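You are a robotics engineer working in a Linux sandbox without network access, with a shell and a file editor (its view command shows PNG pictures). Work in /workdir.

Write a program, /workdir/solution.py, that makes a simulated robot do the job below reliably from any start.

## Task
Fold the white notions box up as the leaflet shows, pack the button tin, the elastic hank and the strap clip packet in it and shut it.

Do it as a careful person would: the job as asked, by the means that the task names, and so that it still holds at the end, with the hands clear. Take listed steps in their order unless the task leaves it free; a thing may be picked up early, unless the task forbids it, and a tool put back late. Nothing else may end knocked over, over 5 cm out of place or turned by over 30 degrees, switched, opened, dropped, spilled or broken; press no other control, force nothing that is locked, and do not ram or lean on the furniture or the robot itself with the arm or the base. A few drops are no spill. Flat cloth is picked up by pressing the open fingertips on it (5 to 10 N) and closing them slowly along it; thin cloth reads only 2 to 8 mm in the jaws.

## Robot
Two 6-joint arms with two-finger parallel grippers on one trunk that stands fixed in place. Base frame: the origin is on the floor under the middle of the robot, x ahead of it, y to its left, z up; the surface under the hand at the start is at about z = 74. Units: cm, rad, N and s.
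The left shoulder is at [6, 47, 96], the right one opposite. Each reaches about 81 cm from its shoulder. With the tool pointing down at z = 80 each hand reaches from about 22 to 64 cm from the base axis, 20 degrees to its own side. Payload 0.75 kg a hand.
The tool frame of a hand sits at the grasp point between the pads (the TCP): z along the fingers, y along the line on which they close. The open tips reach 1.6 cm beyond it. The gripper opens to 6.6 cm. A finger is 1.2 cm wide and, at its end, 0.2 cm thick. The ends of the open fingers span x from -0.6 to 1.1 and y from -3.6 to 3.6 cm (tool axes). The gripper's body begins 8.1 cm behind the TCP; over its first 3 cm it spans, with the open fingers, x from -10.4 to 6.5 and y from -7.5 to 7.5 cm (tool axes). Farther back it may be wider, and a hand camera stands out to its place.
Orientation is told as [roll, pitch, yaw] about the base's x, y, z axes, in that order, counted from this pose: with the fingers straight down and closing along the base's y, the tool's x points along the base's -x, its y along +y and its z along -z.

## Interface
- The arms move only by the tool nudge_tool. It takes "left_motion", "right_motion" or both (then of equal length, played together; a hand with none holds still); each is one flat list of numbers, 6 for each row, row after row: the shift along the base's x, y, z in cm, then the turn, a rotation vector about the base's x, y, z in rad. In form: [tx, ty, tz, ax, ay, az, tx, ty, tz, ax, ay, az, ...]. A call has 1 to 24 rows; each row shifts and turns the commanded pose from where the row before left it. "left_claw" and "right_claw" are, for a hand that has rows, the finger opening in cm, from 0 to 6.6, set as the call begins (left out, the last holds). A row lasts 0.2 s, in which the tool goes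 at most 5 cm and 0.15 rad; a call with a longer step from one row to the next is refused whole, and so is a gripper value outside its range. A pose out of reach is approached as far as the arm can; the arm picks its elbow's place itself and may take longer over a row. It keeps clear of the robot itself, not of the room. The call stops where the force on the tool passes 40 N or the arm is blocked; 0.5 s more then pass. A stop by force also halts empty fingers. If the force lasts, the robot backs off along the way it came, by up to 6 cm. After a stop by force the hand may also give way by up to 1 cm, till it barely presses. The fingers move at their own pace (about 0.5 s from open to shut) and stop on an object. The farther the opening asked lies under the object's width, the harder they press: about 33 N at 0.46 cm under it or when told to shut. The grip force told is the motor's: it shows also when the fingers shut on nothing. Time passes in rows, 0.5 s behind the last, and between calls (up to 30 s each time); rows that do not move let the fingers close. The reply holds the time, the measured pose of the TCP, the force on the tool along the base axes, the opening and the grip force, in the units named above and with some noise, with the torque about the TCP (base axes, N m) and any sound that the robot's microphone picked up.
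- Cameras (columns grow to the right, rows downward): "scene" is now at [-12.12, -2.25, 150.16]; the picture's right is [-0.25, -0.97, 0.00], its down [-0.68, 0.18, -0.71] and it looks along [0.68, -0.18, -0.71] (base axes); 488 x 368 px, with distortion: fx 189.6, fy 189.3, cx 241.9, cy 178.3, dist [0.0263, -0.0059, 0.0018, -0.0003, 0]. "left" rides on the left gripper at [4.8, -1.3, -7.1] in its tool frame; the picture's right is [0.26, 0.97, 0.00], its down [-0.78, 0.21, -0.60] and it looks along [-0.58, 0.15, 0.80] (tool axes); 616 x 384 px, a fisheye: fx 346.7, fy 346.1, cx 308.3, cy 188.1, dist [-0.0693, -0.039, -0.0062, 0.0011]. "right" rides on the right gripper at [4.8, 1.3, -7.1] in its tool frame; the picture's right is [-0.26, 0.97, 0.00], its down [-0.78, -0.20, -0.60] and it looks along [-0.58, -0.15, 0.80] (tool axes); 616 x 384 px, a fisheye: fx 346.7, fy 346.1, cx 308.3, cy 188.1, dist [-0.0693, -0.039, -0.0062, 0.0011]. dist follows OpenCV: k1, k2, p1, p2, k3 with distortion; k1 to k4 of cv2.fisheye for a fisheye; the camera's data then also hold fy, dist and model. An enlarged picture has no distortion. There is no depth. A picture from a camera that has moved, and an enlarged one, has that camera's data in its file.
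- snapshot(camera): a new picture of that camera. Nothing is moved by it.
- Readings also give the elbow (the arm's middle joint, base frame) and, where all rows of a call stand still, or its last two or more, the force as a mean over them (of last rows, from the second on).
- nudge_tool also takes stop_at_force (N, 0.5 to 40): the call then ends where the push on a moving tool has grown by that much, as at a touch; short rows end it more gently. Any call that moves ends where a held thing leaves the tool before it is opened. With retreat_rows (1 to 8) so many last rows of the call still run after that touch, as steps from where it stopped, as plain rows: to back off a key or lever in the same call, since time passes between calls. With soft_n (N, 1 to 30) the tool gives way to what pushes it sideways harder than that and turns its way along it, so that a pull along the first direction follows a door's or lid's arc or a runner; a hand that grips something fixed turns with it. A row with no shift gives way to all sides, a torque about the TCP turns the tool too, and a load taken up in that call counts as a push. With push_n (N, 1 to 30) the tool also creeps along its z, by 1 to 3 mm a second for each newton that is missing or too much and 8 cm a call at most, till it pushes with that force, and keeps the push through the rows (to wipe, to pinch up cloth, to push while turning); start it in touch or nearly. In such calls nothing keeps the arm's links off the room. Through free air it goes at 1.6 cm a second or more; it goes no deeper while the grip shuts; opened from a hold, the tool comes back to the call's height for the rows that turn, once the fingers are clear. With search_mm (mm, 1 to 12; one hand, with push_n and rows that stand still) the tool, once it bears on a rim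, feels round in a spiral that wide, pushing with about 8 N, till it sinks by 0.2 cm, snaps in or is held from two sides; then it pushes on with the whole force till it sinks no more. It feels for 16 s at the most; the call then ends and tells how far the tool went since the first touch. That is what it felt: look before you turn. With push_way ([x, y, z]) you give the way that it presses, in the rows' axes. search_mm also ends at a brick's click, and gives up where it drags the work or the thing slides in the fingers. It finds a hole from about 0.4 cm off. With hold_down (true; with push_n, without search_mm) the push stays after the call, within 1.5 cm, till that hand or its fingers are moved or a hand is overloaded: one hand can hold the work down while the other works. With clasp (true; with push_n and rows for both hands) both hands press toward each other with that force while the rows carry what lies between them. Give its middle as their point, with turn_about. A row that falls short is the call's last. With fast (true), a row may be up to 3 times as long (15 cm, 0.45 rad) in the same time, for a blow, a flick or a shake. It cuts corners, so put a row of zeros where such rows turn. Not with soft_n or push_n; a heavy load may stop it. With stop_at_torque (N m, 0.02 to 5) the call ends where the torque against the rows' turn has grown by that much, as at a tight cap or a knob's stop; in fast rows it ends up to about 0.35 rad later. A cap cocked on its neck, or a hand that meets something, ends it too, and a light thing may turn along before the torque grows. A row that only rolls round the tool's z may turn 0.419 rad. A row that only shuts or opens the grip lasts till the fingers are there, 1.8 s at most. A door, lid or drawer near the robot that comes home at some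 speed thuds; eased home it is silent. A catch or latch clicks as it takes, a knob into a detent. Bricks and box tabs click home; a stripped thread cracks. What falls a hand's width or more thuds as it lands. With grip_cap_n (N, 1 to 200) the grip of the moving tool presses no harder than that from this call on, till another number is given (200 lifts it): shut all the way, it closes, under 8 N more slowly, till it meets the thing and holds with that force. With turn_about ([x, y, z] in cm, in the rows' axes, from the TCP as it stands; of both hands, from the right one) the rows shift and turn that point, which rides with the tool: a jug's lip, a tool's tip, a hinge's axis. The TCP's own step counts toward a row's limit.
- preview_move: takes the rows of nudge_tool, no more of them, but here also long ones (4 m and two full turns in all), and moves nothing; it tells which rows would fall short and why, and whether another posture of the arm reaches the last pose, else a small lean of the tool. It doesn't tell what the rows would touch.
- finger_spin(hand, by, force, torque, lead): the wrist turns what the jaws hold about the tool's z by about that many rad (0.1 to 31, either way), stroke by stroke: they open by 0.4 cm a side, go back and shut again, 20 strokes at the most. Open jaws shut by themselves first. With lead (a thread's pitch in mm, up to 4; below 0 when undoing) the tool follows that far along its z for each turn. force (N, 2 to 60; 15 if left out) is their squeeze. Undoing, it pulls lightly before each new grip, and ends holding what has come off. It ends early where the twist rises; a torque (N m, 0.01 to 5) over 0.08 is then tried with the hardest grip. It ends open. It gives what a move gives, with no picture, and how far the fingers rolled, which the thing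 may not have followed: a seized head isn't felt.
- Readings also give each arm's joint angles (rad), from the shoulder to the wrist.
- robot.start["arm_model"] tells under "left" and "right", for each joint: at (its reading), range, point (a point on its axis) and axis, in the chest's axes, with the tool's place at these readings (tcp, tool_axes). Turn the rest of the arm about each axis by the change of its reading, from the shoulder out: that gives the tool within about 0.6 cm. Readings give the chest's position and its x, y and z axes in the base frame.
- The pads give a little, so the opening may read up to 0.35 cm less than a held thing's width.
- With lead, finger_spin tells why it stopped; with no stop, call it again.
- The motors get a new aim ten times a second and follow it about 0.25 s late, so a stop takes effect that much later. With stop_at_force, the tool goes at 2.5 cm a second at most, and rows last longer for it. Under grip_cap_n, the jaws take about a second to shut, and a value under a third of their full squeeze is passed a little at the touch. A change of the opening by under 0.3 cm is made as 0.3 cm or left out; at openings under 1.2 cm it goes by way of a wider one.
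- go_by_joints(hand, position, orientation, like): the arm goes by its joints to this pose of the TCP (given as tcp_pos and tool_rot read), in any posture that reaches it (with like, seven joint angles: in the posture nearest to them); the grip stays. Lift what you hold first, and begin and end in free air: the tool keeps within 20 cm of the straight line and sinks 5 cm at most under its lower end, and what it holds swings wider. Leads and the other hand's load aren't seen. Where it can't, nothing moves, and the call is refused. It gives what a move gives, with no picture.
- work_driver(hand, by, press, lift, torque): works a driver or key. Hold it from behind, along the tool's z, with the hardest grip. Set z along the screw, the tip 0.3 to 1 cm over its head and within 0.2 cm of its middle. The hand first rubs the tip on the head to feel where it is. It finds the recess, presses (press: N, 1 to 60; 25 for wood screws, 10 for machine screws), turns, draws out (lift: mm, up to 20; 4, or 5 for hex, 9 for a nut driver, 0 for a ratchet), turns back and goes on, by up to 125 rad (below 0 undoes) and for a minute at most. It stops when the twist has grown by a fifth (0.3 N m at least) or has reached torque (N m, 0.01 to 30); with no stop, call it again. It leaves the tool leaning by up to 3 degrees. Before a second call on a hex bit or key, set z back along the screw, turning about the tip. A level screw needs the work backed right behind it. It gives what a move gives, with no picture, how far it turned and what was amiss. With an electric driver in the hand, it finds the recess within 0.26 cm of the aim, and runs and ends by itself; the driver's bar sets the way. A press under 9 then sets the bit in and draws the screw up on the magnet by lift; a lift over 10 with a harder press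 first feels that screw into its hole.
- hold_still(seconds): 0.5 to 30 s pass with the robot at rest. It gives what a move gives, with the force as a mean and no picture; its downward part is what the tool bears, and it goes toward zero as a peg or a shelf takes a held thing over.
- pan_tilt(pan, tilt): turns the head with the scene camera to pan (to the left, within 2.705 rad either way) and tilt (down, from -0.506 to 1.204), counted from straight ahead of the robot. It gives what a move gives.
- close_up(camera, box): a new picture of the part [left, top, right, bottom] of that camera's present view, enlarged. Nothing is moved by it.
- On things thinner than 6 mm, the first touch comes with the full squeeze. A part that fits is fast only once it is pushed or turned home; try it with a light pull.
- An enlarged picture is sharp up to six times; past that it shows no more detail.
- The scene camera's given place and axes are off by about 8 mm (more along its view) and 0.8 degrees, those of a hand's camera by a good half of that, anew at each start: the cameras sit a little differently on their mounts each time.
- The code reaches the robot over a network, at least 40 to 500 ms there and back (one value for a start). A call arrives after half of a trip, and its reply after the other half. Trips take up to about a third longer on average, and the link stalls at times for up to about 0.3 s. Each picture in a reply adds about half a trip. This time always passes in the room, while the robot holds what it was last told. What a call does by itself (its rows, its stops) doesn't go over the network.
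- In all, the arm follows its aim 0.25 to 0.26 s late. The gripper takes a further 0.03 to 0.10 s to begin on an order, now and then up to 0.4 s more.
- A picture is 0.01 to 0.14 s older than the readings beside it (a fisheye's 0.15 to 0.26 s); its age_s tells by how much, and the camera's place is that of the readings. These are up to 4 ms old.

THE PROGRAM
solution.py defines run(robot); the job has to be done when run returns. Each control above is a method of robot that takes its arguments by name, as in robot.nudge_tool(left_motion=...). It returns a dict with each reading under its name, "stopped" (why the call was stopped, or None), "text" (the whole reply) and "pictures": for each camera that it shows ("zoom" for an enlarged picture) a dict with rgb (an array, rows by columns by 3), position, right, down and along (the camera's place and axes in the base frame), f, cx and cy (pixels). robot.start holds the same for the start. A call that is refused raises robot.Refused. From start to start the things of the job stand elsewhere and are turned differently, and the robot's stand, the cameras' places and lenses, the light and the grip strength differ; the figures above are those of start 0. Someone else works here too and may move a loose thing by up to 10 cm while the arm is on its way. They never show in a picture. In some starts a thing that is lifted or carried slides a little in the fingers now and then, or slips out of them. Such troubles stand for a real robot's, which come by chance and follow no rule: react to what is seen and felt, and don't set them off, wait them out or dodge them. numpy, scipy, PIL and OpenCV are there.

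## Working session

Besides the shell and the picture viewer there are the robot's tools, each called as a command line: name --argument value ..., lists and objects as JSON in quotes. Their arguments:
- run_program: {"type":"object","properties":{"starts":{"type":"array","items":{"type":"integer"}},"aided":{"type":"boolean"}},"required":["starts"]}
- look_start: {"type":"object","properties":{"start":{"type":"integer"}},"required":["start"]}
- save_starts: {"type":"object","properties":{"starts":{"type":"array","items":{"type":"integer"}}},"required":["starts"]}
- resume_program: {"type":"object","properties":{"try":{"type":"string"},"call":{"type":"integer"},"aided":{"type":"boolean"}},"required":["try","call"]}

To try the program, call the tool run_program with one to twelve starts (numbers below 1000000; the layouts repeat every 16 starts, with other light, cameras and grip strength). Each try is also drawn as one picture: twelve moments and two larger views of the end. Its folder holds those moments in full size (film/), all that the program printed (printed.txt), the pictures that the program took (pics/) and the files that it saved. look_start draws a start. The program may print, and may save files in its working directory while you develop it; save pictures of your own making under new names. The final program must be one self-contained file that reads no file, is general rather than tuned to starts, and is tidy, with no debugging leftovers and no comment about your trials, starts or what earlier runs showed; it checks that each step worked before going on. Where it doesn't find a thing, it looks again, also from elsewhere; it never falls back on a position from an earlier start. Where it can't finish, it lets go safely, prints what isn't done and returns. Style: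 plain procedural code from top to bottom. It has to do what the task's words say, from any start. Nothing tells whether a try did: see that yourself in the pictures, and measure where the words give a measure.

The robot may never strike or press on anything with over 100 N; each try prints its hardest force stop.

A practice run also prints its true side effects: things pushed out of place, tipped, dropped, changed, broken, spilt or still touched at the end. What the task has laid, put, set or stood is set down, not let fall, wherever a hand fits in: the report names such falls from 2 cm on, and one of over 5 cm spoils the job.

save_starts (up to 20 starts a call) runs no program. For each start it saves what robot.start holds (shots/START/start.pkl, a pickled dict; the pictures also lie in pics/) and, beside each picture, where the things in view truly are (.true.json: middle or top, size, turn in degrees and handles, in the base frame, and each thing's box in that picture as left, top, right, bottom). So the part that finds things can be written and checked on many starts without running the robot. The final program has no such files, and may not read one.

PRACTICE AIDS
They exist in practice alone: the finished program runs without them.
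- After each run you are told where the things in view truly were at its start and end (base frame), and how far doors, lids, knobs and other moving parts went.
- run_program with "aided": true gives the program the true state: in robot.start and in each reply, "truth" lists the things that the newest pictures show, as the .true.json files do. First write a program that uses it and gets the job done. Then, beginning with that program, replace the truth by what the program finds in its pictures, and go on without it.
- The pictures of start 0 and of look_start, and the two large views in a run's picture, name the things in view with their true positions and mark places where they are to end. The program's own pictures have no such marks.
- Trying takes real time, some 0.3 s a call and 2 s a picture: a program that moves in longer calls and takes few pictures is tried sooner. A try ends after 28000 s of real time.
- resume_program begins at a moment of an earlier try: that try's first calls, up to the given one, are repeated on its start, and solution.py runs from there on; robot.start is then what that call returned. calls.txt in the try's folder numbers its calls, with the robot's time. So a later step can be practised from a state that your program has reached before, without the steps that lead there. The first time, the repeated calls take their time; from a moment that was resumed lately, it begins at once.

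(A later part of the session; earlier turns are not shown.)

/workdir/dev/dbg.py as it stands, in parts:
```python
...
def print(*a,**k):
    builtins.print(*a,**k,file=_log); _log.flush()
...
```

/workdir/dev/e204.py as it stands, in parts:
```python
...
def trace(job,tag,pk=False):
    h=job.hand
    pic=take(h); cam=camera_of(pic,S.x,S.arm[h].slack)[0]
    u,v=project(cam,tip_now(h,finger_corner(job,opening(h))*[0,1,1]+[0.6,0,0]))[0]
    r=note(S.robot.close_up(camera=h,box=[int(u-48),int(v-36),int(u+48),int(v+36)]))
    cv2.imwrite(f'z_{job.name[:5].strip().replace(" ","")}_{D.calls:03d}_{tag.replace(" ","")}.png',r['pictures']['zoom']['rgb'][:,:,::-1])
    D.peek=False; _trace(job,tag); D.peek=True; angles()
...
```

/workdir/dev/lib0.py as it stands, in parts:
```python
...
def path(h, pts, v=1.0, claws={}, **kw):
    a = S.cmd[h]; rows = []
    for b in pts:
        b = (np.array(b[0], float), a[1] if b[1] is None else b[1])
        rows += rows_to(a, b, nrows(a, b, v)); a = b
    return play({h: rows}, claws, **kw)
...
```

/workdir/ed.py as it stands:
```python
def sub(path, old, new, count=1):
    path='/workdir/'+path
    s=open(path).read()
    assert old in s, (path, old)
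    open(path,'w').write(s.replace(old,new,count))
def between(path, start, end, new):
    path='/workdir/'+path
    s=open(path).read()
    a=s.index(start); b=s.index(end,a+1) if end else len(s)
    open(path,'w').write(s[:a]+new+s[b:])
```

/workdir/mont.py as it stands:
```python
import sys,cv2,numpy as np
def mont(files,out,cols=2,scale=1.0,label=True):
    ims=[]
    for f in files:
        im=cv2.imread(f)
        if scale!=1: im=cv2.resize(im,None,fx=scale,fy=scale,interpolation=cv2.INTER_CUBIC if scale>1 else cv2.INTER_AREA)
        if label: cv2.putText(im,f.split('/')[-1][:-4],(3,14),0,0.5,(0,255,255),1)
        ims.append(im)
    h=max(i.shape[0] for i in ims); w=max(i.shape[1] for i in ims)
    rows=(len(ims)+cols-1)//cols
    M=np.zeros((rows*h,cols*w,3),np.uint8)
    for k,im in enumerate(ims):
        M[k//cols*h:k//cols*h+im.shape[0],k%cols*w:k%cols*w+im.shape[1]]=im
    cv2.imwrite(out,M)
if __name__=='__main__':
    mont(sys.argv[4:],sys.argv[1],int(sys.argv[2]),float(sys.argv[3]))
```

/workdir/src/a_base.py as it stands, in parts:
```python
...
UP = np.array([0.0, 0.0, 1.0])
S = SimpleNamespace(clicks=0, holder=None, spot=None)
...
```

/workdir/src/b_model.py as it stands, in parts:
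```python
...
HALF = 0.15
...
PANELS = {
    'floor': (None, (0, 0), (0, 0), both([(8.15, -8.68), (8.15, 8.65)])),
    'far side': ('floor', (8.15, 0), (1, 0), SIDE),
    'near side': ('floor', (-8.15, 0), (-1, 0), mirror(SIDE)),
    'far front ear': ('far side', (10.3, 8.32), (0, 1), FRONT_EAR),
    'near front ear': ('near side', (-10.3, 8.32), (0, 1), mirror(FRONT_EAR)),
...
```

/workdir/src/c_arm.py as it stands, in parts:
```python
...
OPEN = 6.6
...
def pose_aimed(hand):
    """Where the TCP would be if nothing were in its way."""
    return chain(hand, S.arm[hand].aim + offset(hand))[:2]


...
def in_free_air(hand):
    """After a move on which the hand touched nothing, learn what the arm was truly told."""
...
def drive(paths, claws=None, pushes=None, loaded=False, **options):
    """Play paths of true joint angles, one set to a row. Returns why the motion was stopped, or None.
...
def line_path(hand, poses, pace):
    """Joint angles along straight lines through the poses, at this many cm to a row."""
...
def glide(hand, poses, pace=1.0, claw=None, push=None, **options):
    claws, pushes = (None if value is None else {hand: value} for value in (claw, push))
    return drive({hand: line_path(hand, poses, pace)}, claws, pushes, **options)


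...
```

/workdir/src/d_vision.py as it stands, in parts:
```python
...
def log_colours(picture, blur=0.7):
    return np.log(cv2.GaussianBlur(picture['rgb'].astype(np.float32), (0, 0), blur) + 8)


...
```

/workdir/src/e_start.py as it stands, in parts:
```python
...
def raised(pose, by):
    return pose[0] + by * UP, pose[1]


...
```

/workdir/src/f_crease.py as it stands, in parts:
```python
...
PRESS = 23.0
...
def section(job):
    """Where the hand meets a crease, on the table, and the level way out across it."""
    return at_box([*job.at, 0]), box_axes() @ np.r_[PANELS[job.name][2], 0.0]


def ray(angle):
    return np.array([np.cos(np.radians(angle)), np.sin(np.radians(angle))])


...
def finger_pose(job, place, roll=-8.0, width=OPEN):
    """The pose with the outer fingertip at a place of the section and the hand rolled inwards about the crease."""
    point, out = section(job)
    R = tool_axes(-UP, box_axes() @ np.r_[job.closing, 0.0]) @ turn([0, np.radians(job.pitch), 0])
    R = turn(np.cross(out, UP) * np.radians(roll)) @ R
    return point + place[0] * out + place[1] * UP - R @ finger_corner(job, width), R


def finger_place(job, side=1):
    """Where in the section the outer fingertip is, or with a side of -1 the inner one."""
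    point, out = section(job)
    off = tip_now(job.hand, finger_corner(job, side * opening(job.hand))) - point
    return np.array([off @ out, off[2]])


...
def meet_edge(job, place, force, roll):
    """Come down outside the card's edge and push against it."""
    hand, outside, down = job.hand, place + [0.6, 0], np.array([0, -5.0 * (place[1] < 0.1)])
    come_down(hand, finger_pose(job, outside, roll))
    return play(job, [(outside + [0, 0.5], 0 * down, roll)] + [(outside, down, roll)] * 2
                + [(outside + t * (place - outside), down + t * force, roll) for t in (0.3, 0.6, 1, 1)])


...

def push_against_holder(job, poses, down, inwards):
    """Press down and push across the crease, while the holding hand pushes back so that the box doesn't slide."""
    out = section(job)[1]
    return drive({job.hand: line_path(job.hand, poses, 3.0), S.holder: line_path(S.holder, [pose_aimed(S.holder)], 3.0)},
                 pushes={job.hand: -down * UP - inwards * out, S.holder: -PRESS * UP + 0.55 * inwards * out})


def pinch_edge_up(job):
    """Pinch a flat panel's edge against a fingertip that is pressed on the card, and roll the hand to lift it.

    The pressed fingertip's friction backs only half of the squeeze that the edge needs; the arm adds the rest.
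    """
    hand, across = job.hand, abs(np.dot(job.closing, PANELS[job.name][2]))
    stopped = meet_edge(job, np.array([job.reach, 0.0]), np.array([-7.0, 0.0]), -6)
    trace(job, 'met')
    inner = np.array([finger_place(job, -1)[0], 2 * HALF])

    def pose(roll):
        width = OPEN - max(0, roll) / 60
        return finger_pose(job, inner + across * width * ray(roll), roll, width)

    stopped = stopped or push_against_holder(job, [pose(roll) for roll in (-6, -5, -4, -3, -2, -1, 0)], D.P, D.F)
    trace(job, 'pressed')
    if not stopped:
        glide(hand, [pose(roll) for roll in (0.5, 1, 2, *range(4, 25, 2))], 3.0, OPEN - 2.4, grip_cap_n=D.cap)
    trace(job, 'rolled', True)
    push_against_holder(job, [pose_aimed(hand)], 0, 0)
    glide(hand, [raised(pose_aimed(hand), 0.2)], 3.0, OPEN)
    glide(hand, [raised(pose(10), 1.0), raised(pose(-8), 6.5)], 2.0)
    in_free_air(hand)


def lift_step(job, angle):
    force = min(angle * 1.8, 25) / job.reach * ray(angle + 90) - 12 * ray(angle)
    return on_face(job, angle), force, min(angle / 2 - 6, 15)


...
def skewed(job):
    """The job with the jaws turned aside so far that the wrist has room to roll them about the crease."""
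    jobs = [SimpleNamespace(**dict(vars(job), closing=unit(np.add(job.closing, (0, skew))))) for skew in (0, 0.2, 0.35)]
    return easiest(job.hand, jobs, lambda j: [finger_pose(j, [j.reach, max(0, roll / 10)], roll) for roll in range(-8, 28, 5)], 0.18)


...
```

```bash
cd /workdir && python3 - <<'EOF'
from ed import *
between('src/f_crease.py',"def push_against_holder","def lift_step(",'''def push_against_holder(job, poses, down, inwards):
    """Press down and push across the crease, while the holding hand pushes back so that the box doesn't slide."""
    out = section(job)[1]
    return drive({job.hand: line_path(job.hand, poses, 3.0), S.holder: line_path(S.holder, [pose_aimed(S.holder)], 3.0)},
                 pushes={job.hand: -down * UP - inwards * out, S.holder: -PRESS * UP + inwards * (0.55 * out - 0.2 * UP)})


def pinch_edge_up(job):
    """Pinch a flat panel's edge against a fingertip that is pressed on the card, and roll the hand to lift it.

    The pressed fingertip's friction backs only a part of the squeeze that the edge needs; the arm adds the rest.
    """
    hand, across = job.hand, abs(np.dot(job.closing, PANELS[job.name][2]))
    stopped = meet_edge(job, np.array([job.reach, 0.0]), np.array([-7.0, 0.0]), -6)
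    trace(job, 'met')
    inner = np.array([finger_place(job, -1)[0], 2 * HALF])
    press = 22 + np.clip(6 - S.reading[hand + '_force'][2], 0, 9)

    def pose(roll):
        width = OPEN - max(0, roll) / 60
        return finger_pose(job, inner + across * width * ray(roll), roll, width)

    stopped = stopped or push_against_holder(job, [pose(roll) for roll in range(-6, 1)], press, 15)
    trace(job, 'pressed')
    if not stopped:
        glide(hand, [pose(roll) for roll in (0.5, 1, *range(2, 23, 2))], 3.0, OPEN - 2.4, grip_cap_n=20)
    trace(job, 'rolled')
    push_against_holder(job, [pose_aimed(hand)], 0, 0)
    glide(hand, [raised(pose_aimed(hand), 0.2)], 3.0, OPEN)
    glide(hand, [raised(pose(10), 1.0), raised(pose(-8), 6.5)], 2.0)
    in_free_air(hand)


''')
sub('src/f_crease.py','for roll in range(-8, 28, 5)], 0.18)','for roll in range(-8, 23, 5)], 0.15)')
EOF
grep -n "plan\|true elastic" runs/076_start13/log.txt | head -30 | cut -c1-170; ls runs/076_start13/pics | grep -v json | sed -n 20,50p | tr '\n' ' '; sed -n 45,75p runs/076_start13/calls.txt | cut -c1-120
```

```text
20:plan button tin left [36.84 24.88  3.21] 3.2073670005548975 0.0
22:   true elastic hank [-0.62 28.9 ] -116.0 74.9 0 believed [-0.41 28.8 ]
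24:plan elastic hank left [50.79 21.02  1.14] 1.139595828567696 0.0
25:plan elastic hank left [50.73 20.95  1.14] 1.144532697209999 0.0
26:plan elastic hank left [50.72 20.96  1.14] 1.1438486143934765 0.0
27:plan elastic hank left [50.72 20.96  1.14] 1.1389322613327553 0.0
32:plan elastic hank left [50.73 20.96  1.13] 1.1339799429818038 0.0
33:plan elastic hank left [50.93 22.17  4.16] 4.155685877687201 0.0
34:plan elastic hank left [50.93 22.15  4.15] 4.151720121010671 0.0
35:plan elastic hank left [50.94 22.16  4.15] 4.154625001428105 0.0
41:   true elastic hank [12.7 19. ] -125.0 74.9 0 believed [12.6  18.94]
83:   true elastic hank [13.76 18.63] -125.0 74.9 0 believed [13.38 18.7 ]
113:   true elastic hank [14.39 18.57] -125.0 74.9 0 believed [14.21 18.53]
212:   true elastic hank [13.95 18.42] -125.0 74.9 0 believed [13.79 18.37]
253:   true elastic hank [11.94 19.03] -125.0 74.9 0 believed [11.81 18.94]
258:plan button tin left [37.23 27.85  3.21] 3.098725671891582 -0.2
260:   true elastic hank [11.94 19.03] -125.0 74.9 0 believed [11.81 18.94]
264:plan elastic hank left [51.05 22.11  4.15] 3.098702851618519 0.0
267:plan elastic hank left [51.04 22.12  4.15] 3.0986434993792873 0.0
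270:plan elastic hank left [51.04 22.12  4.16] 3.0985273657387014 0.0
273:plan elastic hank left [51.05 22.12  4.15] 3.098682511001993 0.0
276:plan elastic hank left [51.05 22.11  4.15] 3.0986717618566146 0.0
279:plan elastic hank left [51.04 22.12  4.15] 3.0985942959480264 0.0
282:plan elastic hank left [51.04 22.13  4.18] 3.098710766260175 0.0
285:plan elastic hank left [51.04 22.11  4.15] 3.098744303621636 0.0
288:plan elastic hank left [51.04 22.1   4.15] 3.0986325088362205 0.0
291:plan elastic hank left [51.03 22.12  4.15] 3.0985926769777414 0.0
294:plan elastic hank left [51.04 22.11  4.18] 3.098633084027088 0.0
297:plan elastic hank left [51.04 22.11  4.15] 3.0987764678079053 0.0
300:plan elastic hank left [51.04 22.12  4.15] 3.098860554084742 0.0
042_left.png 048_left.png 057_left.png 064_left.png 066_zoom.png 070_left.png 072_zoom.png 076_left.png 078_zoom.png 082_left.png 084_zoom.png 087_zoom.png 093_zoom.png 099_left.png 1003_scene.png 1004_zoom.png 1006_zoom.png 1011_zoom.png 1015_zoom.png 1016_zoom.png 1017_zoom.png 1018_zoom.png 101_zoom.png 1021_left.png 1023_left.png 1028_left.png 1035_left.png 1038_zoom.png 1040_left.png 1042_zoom.png 1043_zoom.png 45 65.0 s nudge_tool
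46 66.0 s nudge_tool
47 66.2 s snapshot
48 72.0 s nudge_tool
49 73.3 s nudge_tool
50 74.2 s nudge_tool
51 77.0 s nudge_tool
52 77.2 s snapshot
53 80.2 s nudge_tool
54 80.4 s close_up
55 81.4 s nudge_tool
56 84.4 s nudge_tool
57 84.6 s snapshot
58 87.5 s nudge_tool
59 87.7 s close_up
60 88.6 s nudge_tool
61 91.5 s nudge_tool
62 91.7 s snapshot
63 94.7 s nudge_tool
64 94.8 s close_up
65 95.8 s nudge_tool
66 98.7 s nudge_tool
67 98.8 s snapshot
68 101.8 s nudge_tool
69 102.0 s close_up
70 105.3 s nudge_tool
71 105.5 s close_up
72 107.5 s nudge_tool
73 108.8 s nudge_tool
74 114.1 s nudge_tool
75 116.2 s nudge_tool
```

```bash
cd /workdir && d=runs/076_start13/pics; python3 mont.py tmp/m.png 2 1.0 $d/070_left.png $d/072_zoom.png; python3 - <<'EOF'
import cv2,numpy as np
im=cv2.imread('/workdir/runs/076_start13/pics/070_left.png')[:,:,::-1]
print(im.shape)
EOF
```

```text
(384, 616, 3)
```

View /workdir/tmp/m.png

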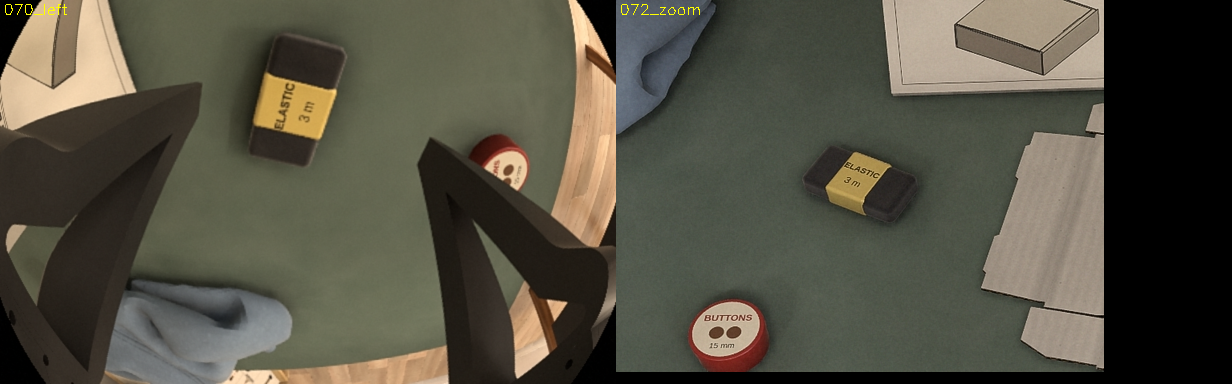

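```bash
cd /workdir && cat dev/lib.py; cat > dev/white.py <<'EOF'
import sys; sys.path.insert(0,'/workdir/dev')
from lib import *
import glob,pickle,os,re,json
np.set_printoptions(precision=2,suppress=True)
out={}
for d in sorted(glob.glob('/workdir/runs/076_start*'))+sorted(glob.glob('/workdir/runs/071_start*')):
    W={}
    for f in sorted(glob.glob(d+'/fit_*.pkl'))[:9]:
        pic,x,arm,names,tf,B=pickle.load(open(f,'rb'))
        logs=log_colours(pic); b=logs[...,2]
        br=logs[b>=np.percentile(b,93)]
        W.setdefault(pic['source'],[]).append(np.median(br-br[:,1:2],axis=0)[[0,2]])
    print(os.path.basename(d),' '.join(f'{k}: {np.median(v,0)} ±{np.ptp(v,axis=0).max():.2f}' for k,v in W.items()))
    out[d]={k:np.median(v,0) for k,v in W.items()}
pickle.dump(out,open('/workdir/tmp/white.pkl','wb'))
EOF
python3 dev/white.py
```

```text
import glob,pickle,sys
_src=''.join(open(f).read() for f in sorted(glob.glob('/workdir/src/*.py')))
exec(_src)
np.set_printoptions(precision=2,suppress=True,linewidth=200)
076_start11 scene: [ 0.13 -0.17] ±0.00 left: [ 0.09 -0.12] ±0.07 right: [ 0.08 -0.15] ±0.02
076_start12 scene: [-0.01 -0.03] ±0.00 left: [ 0.01 -0.05] ±0.01 right: [-0.03 -0.02] ±0.03
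076_start13 scene: [ 0.08 -0.11] ±0.00 left: [ 0.12 -0.19] ±0.01 right: [ 0.08 -0.11] ±0.07
076_start14 scene: [ 0.02 -0.05] ±0.00 left: [ 0.02 -0.04] ±0.01 right: [ 0.02 -0.03] ±0.01
076_start2 scene: [ 0.05 -0.07] ±0.00 left: [ 0.06 -0.08] ±0.01 right: [ 0.05 -0.06] ±0.02
076_start3 scene: [ 0.04 -0.05] ±0.00 left: [ 0.02 -0.05] ±0.00 right: [ 0.03 -0.04] ±0.01
076_start4 scene: [ 0.   -0.05] ±0.00 left: [ 0.05 -0.07] ±0.00 right: [ 0.11 -0.11] ±0.00
076_start5 scene: [ 0.04 -0.02] ±0.00 left: [ 0.02 -0.02] ±0.00 right: [ 0.04 -0.04] ±0.01
076_start6 scene: [ 0.02 -0.11] ±0.00 left: [ 0.01 -0.1 ] ±0.01 right: [ 0.03 -0.11] ±0.07
076_start7 scene: [ 0.09 -0.11] ±0.00 left: [ 0.05 -0.07] ±0.03 right: [ 0.06 -0.1 ] ±0.03
076_start8 scene: [ 0.07 -0.11] ±0.00 left: [ 0.04 -0.12] ±0.00 right: [ 0.06 -0.15] ±0.04
076_start9 scene: [ 0.08 -0.12] ±0.00 left: [ 0.05 -0.1 ] ±0.03 right: [ 0.06 -0.1 ] ±0.03
071_start0 scene: [ 0.03 -0.06] ±0.00 left: [-0.02 -0.05] ±0.00 right: [-0.01 -0.06] ±0.01
071_start1 scene: [-0.02 -0.02] ±0.00 left: [-0.02 -0.03] ±0.00 right: [ 0.01 -0.07] ±0.02
071_start2 scene: [ 0.05 -0.07] ±0.00 left: [ 0.06 -0.07] ±0.01 right: [ 0.05 -0.06] ±0.02
071_start3 scene: [ 0.04 -0.05] ±0.00 left: [ 0.02 -0.05] ±0.00 right: [ 0.03 -0.04] ±0.01
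```

```bash
cd /workdir && cat > dev/chroma.py <<'EOF'
import sys; sys.path.insert(0,'/workdir/dev')
from lib import *
import glob,pickle,os,re,json
W=pickle.load(open('/workdir/tmp/white.pkl','rb'))
N=300; H=np.zeros((N,N)); C=np.zeros((N,N,3))
for d,w in W.items():
    for f in sorted(glob.glob(d+'/pics/*.png'))[::2]:
        src=f.split('_')[-1][:-4]; src='scene' if src=='zoom' else src
        if f.endswith('scene.png'): continue
        rgb=cv2.imread(f)[:,:,::-1]; L=log_colours({'rgb':rgb},0.8)[::3,::3].reshape(-1,3); c=rgb[::3,::3].reshape(-1,3)
        u=L[:,0]-L[:,1]-w[src][0]; v=L[:,2]-L[:,1]-w[src][1]
        i=np.clip(((v+1.2)/1.8*N).astype(int),0,N-1); j=np.clip(((u+0.6)/1.8*N).astype(int),0,N-1)
        np.add.at(H,(i,j),1); np.add.at(C,(i,j),c)
img=(C/np.maximum(H,1)[...,None])[::-1,:,::-1]; a=np.clip(np.log10(H+1)/4.5,0,1)[::-1]
A=cv2.resize(np.where(H[::-1,:,None]>8,img*1.3,255).clip(0,255).astype(np.uint8),None,fx=2.4,fy=2.4,interpolation=0)
B=cv2.resize(cv2.applyColorMap((a*255).astype(np.uint8),cv2.COLORMAP_TURBO),None,fx=2.4,fy=2.4,interpolation=0)
for im in (A,B):
    for t in np.arange(-1.2,1.21,0.2):
        x=int((t+0.6)/1.8*720); y=int(720-(t+1.2)/1.8*720)
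        cv2.line(im,(x,0),(x,720),(128,128,128),1); cv2.line(im,(0,y),(720,y),(128,128,128),1)
        cv2.putText(im,f'{t:.1f}',(x+2,712),0,0.4,(0,0,255)); cv2.putText(im,f'{t:.1f}',(2,y-2),0,0.4,(0,0,255))
cv2.imwrite('/workdir/tmp/m.png',np.hstack([A,B]))
EOF
python3 dev/chroma.py
```

```text
(no output)
```

View /workdir/tmp/m.png

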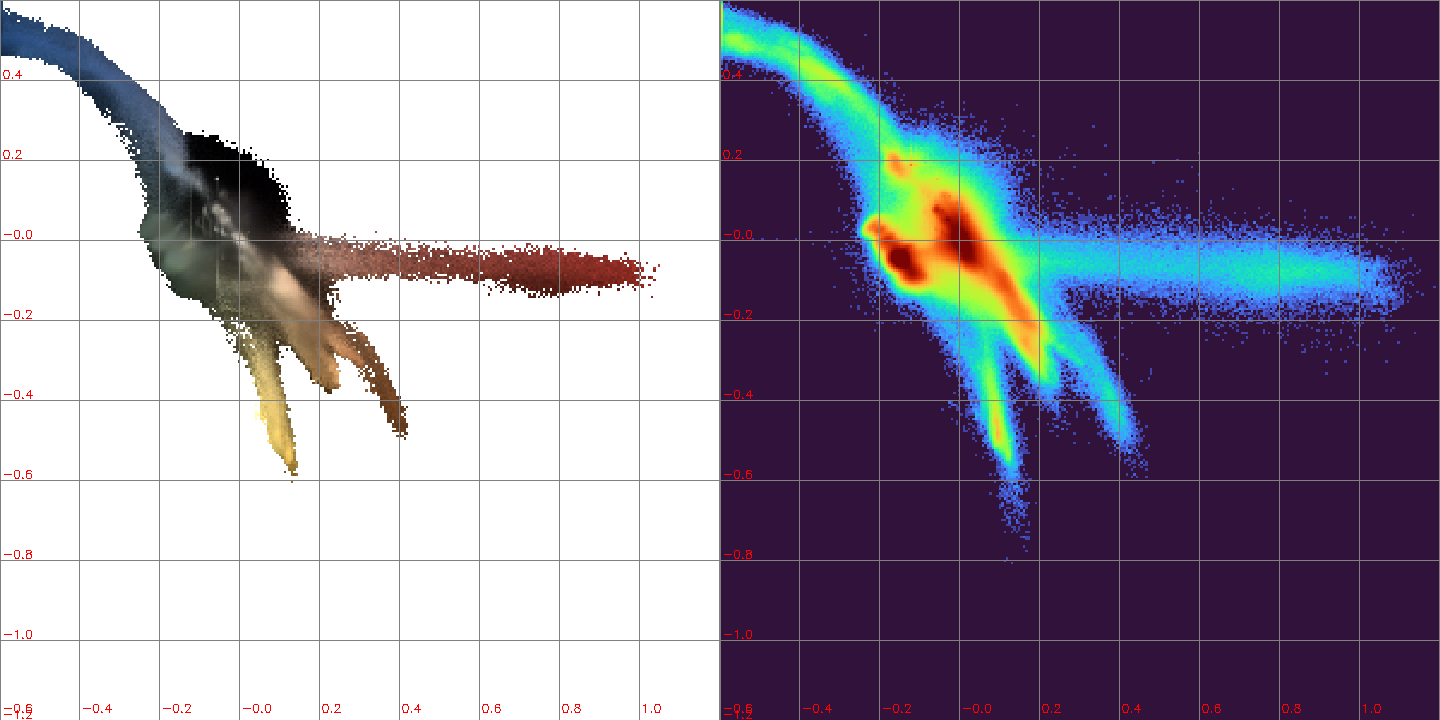

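```bash
cd /workdir && for s in 3 7 14 9; do echo "-- $s"; grep "^plan\|believed" runs/076_start$s/log.txt | cut -c1-130 | head -24; done; grep -h "STOP" runs/076_start*/log.txt | cut -c1-230 | grep -v "left the tool\|held"
```

```text
-- 3
plan strap clip packet right [ 46.65 -27.13   4.83] 4.834144354886826 0.0
   true button tin [-12.13  23.1 ] -108.0 75.0 0 believed [-11.89  23.07]
   true elastic hank [ 3.26 31.41] -77.0 74.9 0 believed [ 3.43 31.16]
   true strap clip packet [ -0.   -47.77] -83.0 75.0 0 believed [ -0.61 -47.27]
   true button tin [ 0.1 31.8] -108.0 75.0 0 believed [-0.04 31.54]
   true elastic hank [15.9 39.3] -77.0 74.9 0 believed [15.6  38.99]
   true strap clip packet [  8.5 -39.6] -83.0 75.0 0 believed [  8.28 -39.2 ]
plan button tin left [38.03 35.    3.27] 3.1887149940168467 -0.2
   true button tin [ 3.98 -3.44] -113.0 75.4 0 believed [ 4.21 -3.31]
   true elastic hank [17.76 38.6 ] -77.0 74.9 0 believed [17.65 38.16]
   true strap clip packet [  7.61 -39.99] -83.0 75.0 0 believed [  7.91 -39.61]
plan button tin left [42.14  0.45  3.19] 3.1882534826289337 -0.2
   true button tin [ 3.88 -3.44] -113.0 75.3 0 believed [ 4.31 -3.33]
   true elastic hank [17.76 38.6 ] -77.0 74.9 0 believed [17.63 38.17]
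   true strap clip packet [  7.61 -39.99] -83.0 75.0 0 believed [  8.19 -39.55]
plan button tin left [42.25  0.43  3.19] 3.188200449440665 -0.2
   true button tin [ 3.78 -3.53] -114.0 75.3 0 believed [ 3.75 -3.54]
   true elastic hank [17.76 38.6 ] -77.0 74.9 0 believed [17.63 38.17]
   true strap clip packet [  7.61 -39.99] -83.0 75.0 0 believed [  7.58 -39.39]
plan elastic hank left [53.61 42.5   4.93] 3.1879941609752116 0.0
   true button tin [ 3.78 -3.53] -114.0 75.3 0 believed [ 3.95 -3.43]
   true elastic hank [-2.19  3.08] -178.0 75.2 0 believed [-2.15  3.24]
   true strap clip packet [  7.61 -39.99] -83.0 75.0 0 believed [  7.58 -39.38]
plan strap clip packet right [ 47.19 -35.44   8.02] 9.470699781143992 0.0
-- 7
   true button tin [-0.52 28.14] -92.0 75.0 0 believed [-0.41 27.87]
   true elastic hank [15.82 25.96] -95.0 74.9 0 believed [15.79 25.82]
   true strap clip packet [  7.31 -42.78] -80.0 75.0 0 believed [  7.05 -42.53]
   true button tin [-2.79 28.42] -92.0 75.0 0 believed [-2.62 28.08]
   true elastic hank [13.65 27.39] -95.0 74.9 0 believed [13.66 27.07]
   true strap clip packet [  9.96 -41.78] -80.0 75.0 0 believed [  9.63 -41.66]
plan button tin left [37.56 31.62  3.51] 3.1015530107021703 -0.2
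   true button tin [ 3.72 -3.27] -115.0 75.3 0 believed [ 3.79 -3.33]
   true elastic hank [13.65 27.39] -95.0 74.9 0 believed [13.73 27.05]
   true strap clip packet [  9.96 -41.78] -80.0 75.0 0 believed [  9.6  -41.68]
plan elastic hank left [53.78 29.93  1.47] -0.03994957419814571 0.0
   true button tin [ 3.72 -3.27] -115.0 75.3 0 believed [ 3.78 -3.33]
   true elastic hank [-2.12  3.33] 178.0 75.2 0 believed [-1.87  3.19]
   true strap clip packet [  9.96 -41.78] -80.0 75.0 0 believed [  9.6  -41.68]
plan strap clip packet right [ 46.91 -38.58   1.73] 3.1007757991531246 0.0
plan strap clip packet right [ 52.51 -40.25   1.89] 3.10092418850054 0.0
plan strap clip packet right [ 56.05 -41.19   1.87] 3.101263113656472 0.0
   true button tin [ 3.72 -3.27] -115.0 75.3 0 believed [ 3.78 -3.32]
   true elastic hank [-2.12  3.33] 178.0 75.2 0 believed [-2.26  3.24]
   true strap clip packet [-2.87 -3.7 ] -2.0 75.3 0 believed [-3.15 -3.69]
   true button tin [ 3.72 -3.27] -115.0 75.3 0 believed [ 3.78 -3.32]
   true elastic hank [-2.12  3.33] 178.0 75.2 0 believed [-2.26  3.24]
   true strap clip packet [-2.87 -3.7 ] -2.0 75.3 0 believed [-3.15 -3.69]
   true button tin [ 3.76 -3.43] -115.0 75.3 0 believed [ 4.17 -4.1 ]
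-- 14
plan strap clip packet right [ 39.96 -33.5    1.64] 1.6362846455487499 0.0
   true button tin [-10.69  32.69] -74.0 75.0 0 believed [-10.48  32.5 ]
   true elastic hank [ 1.44 30.54] -51.0 74.9 0 believed [ 1.53 30.31]
   true strap clip packet [ -2.36 -42.97] -78.0 75.0 0 believed [  5.19 -41.26]
plan strap clip packet right [ 31.73 -34.19   1.78] 1.7804105401760568 -0.2
   true button tin [-10.69  32.69] -74.0 75.0 0 believed [-10.48  32.5 ]
   true elastic hank [ 1.44 30.54] -51.0 74.9 0 believed [ 1.53 30.31]
   true strap clip packet [ -1.53 -45.61] -78.0 75.0 0 believed [ -2.2  -45.22]
   true button tin [-9.16 37.85] -74.0 75.0 0 believed [-9.33 37.43]
   true elastic hank [ 2.79 34.85] -51.0 74.9 0 believed [ 2.52 34.52]
   true strap clip packet [ -5.49 -40.9 ] -78.0 75.0 0 believed [ -5.75 -40.65]
   true button tin [-9.93 38.08] -74.0 75.0 0 believed [-9.49 37.75]
   true elastic hank [ 2.07 35.29] -51.0 74.9 0 believed [ 2.37 34.87]
   true strap clip packet [ -4.89 -40.6 ] -78.0 75.0 0 believed [ -5.31 -40.39]
plan button tin left [29.26 41.47  4.62] 3.1282583885076454 -0.2
   true button tin [ 3.72 -3.27] -160.0 75.3 0 believed [ 3.76 -3.51]
   true elastic hank [ 2.07 35.29] -51.0 74.9 0 believed [ 2.37 34.86]
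   true strap clip packet [ -4.89 -40.6 ] -78.0 75.0 0 believed [ -5.35 -40.4 ]
plan elastic hank left [41.07 38.41  5.41] 6.269729281548722 0.0
   true button tin [ 3.72 -3.27] -160.0 75.3 0 believed [ 3.76 -3.5 ]
   true elastic hank [-2.41  3.12] 1.0 75.2 0 believed [-2.21  3.17]
   true strap clip packet [ -4.89 -40.6 ] -78.0 75.0 0 believed [ -5.34 -40.4 ]
plan strap clip packet right [ 32.35 -36.74   1.78] 3.1274424625848987 0.0
   true button tin [ 3.72 -3.27] -160.0 75.3 0 believed [ 3.74 -3.48]
-- 9
plan button tin left [37.8  25.54  3.62] 3.6210543144248115 0.0
   true button tin [-5.59 29.  ] -77.0 75.0 0 believed [-5.63 28.65]
   true elastic hank [ 6.29 25.95] -110.0 74.9 0 believed [ 6.21 25.85]
   true strap clip packet [ -0.61 -43.71] -127.0 75.0 0 believed [ -0.67 -43.46]
plan elastic hank left [50.16 25.83  1.21] 1.2083024008565024 0.0
   true button tin [-5.59 29.  ] -77.0 75.0 0 believed [-5.52 28.78]
   true elastic hank [ 3.73 32.3 ] -113.0 74.9 0 believed [ 3.88 32.03]
   true strap clip packet [ -0.61 -43.71] -127.0 75.0 0 believed [ -0.67 -43.46]
   true button tin [ 0.23 24.5 ] -77.0 75.0 0 believed [ 0.34 24.31]
   true elastic hank [ 9.3  28.44] -113.0 74.9 0 believed [ 9.51 28.16]
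   true strap clip packet [ 10.27 -47.69] -127.0 75.0 0 believed [  9.91 -47.47]
plan button tin left [38.34 27.89  3.62] 3.117739353817975 -0.2
   true button tin [ 3.76 -3.23] -105.0 75.3 0 believed [ 3.76 -3.59]
   true elastic hank [ 8.09 29.35] -113.0 74.9 0 believed [ 8.28 29.02]
   true strap clip packet [ 11.72 -46.7 ] -127.0 75.0 0 believed [ 11.14 -46.69]
plan elastic hank left [47.25 31.92  4.34] 3.1173769140112846 0.0
   true button tin [ 3.76 -3.23] -105.0 75.3 0 believed [ 3.6  -3.45]
   true elastic hank [-2.06  3.26] 180.0 75.2 0 believed [-2.24  3.14]
   true strap clip packet [ 11.72 -46.7 ] -127.0 75.0 0 believed [ 11.16 -46.67]
plan strap clip packet right [ 48.3  -43.84   0.9 ] -0.02436675202474714 0.0
   true button tin [ 3.76 -3.23] -105.0 75.3 0 believed [ 3.8  -3.31]
   true elastic hank [-2.06  3.26] 180.0 75.2 0 believed [-2.24  3.14]
   true strap clip packet [-3.03 -3.95] 180.0 75.3 0 believed [-2.75 -3.92]
   true button tin [ 3.76 -3.23] -105.0 75.3 0 believed [ 3.8  -3.31]
   STOP stopped in row 3 (left hand): the force on the tool passed its limit at 40 N (the readings are from  @ fold_sides:1230 crease:1212 pinch_edge_up:1099
   STOP stopped in row 18 (right hand): the force on the tool passed its limit at 40 N (the readings are fro @ fold_wings_and_flap:1645 crease:1215 sweep:1169
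```

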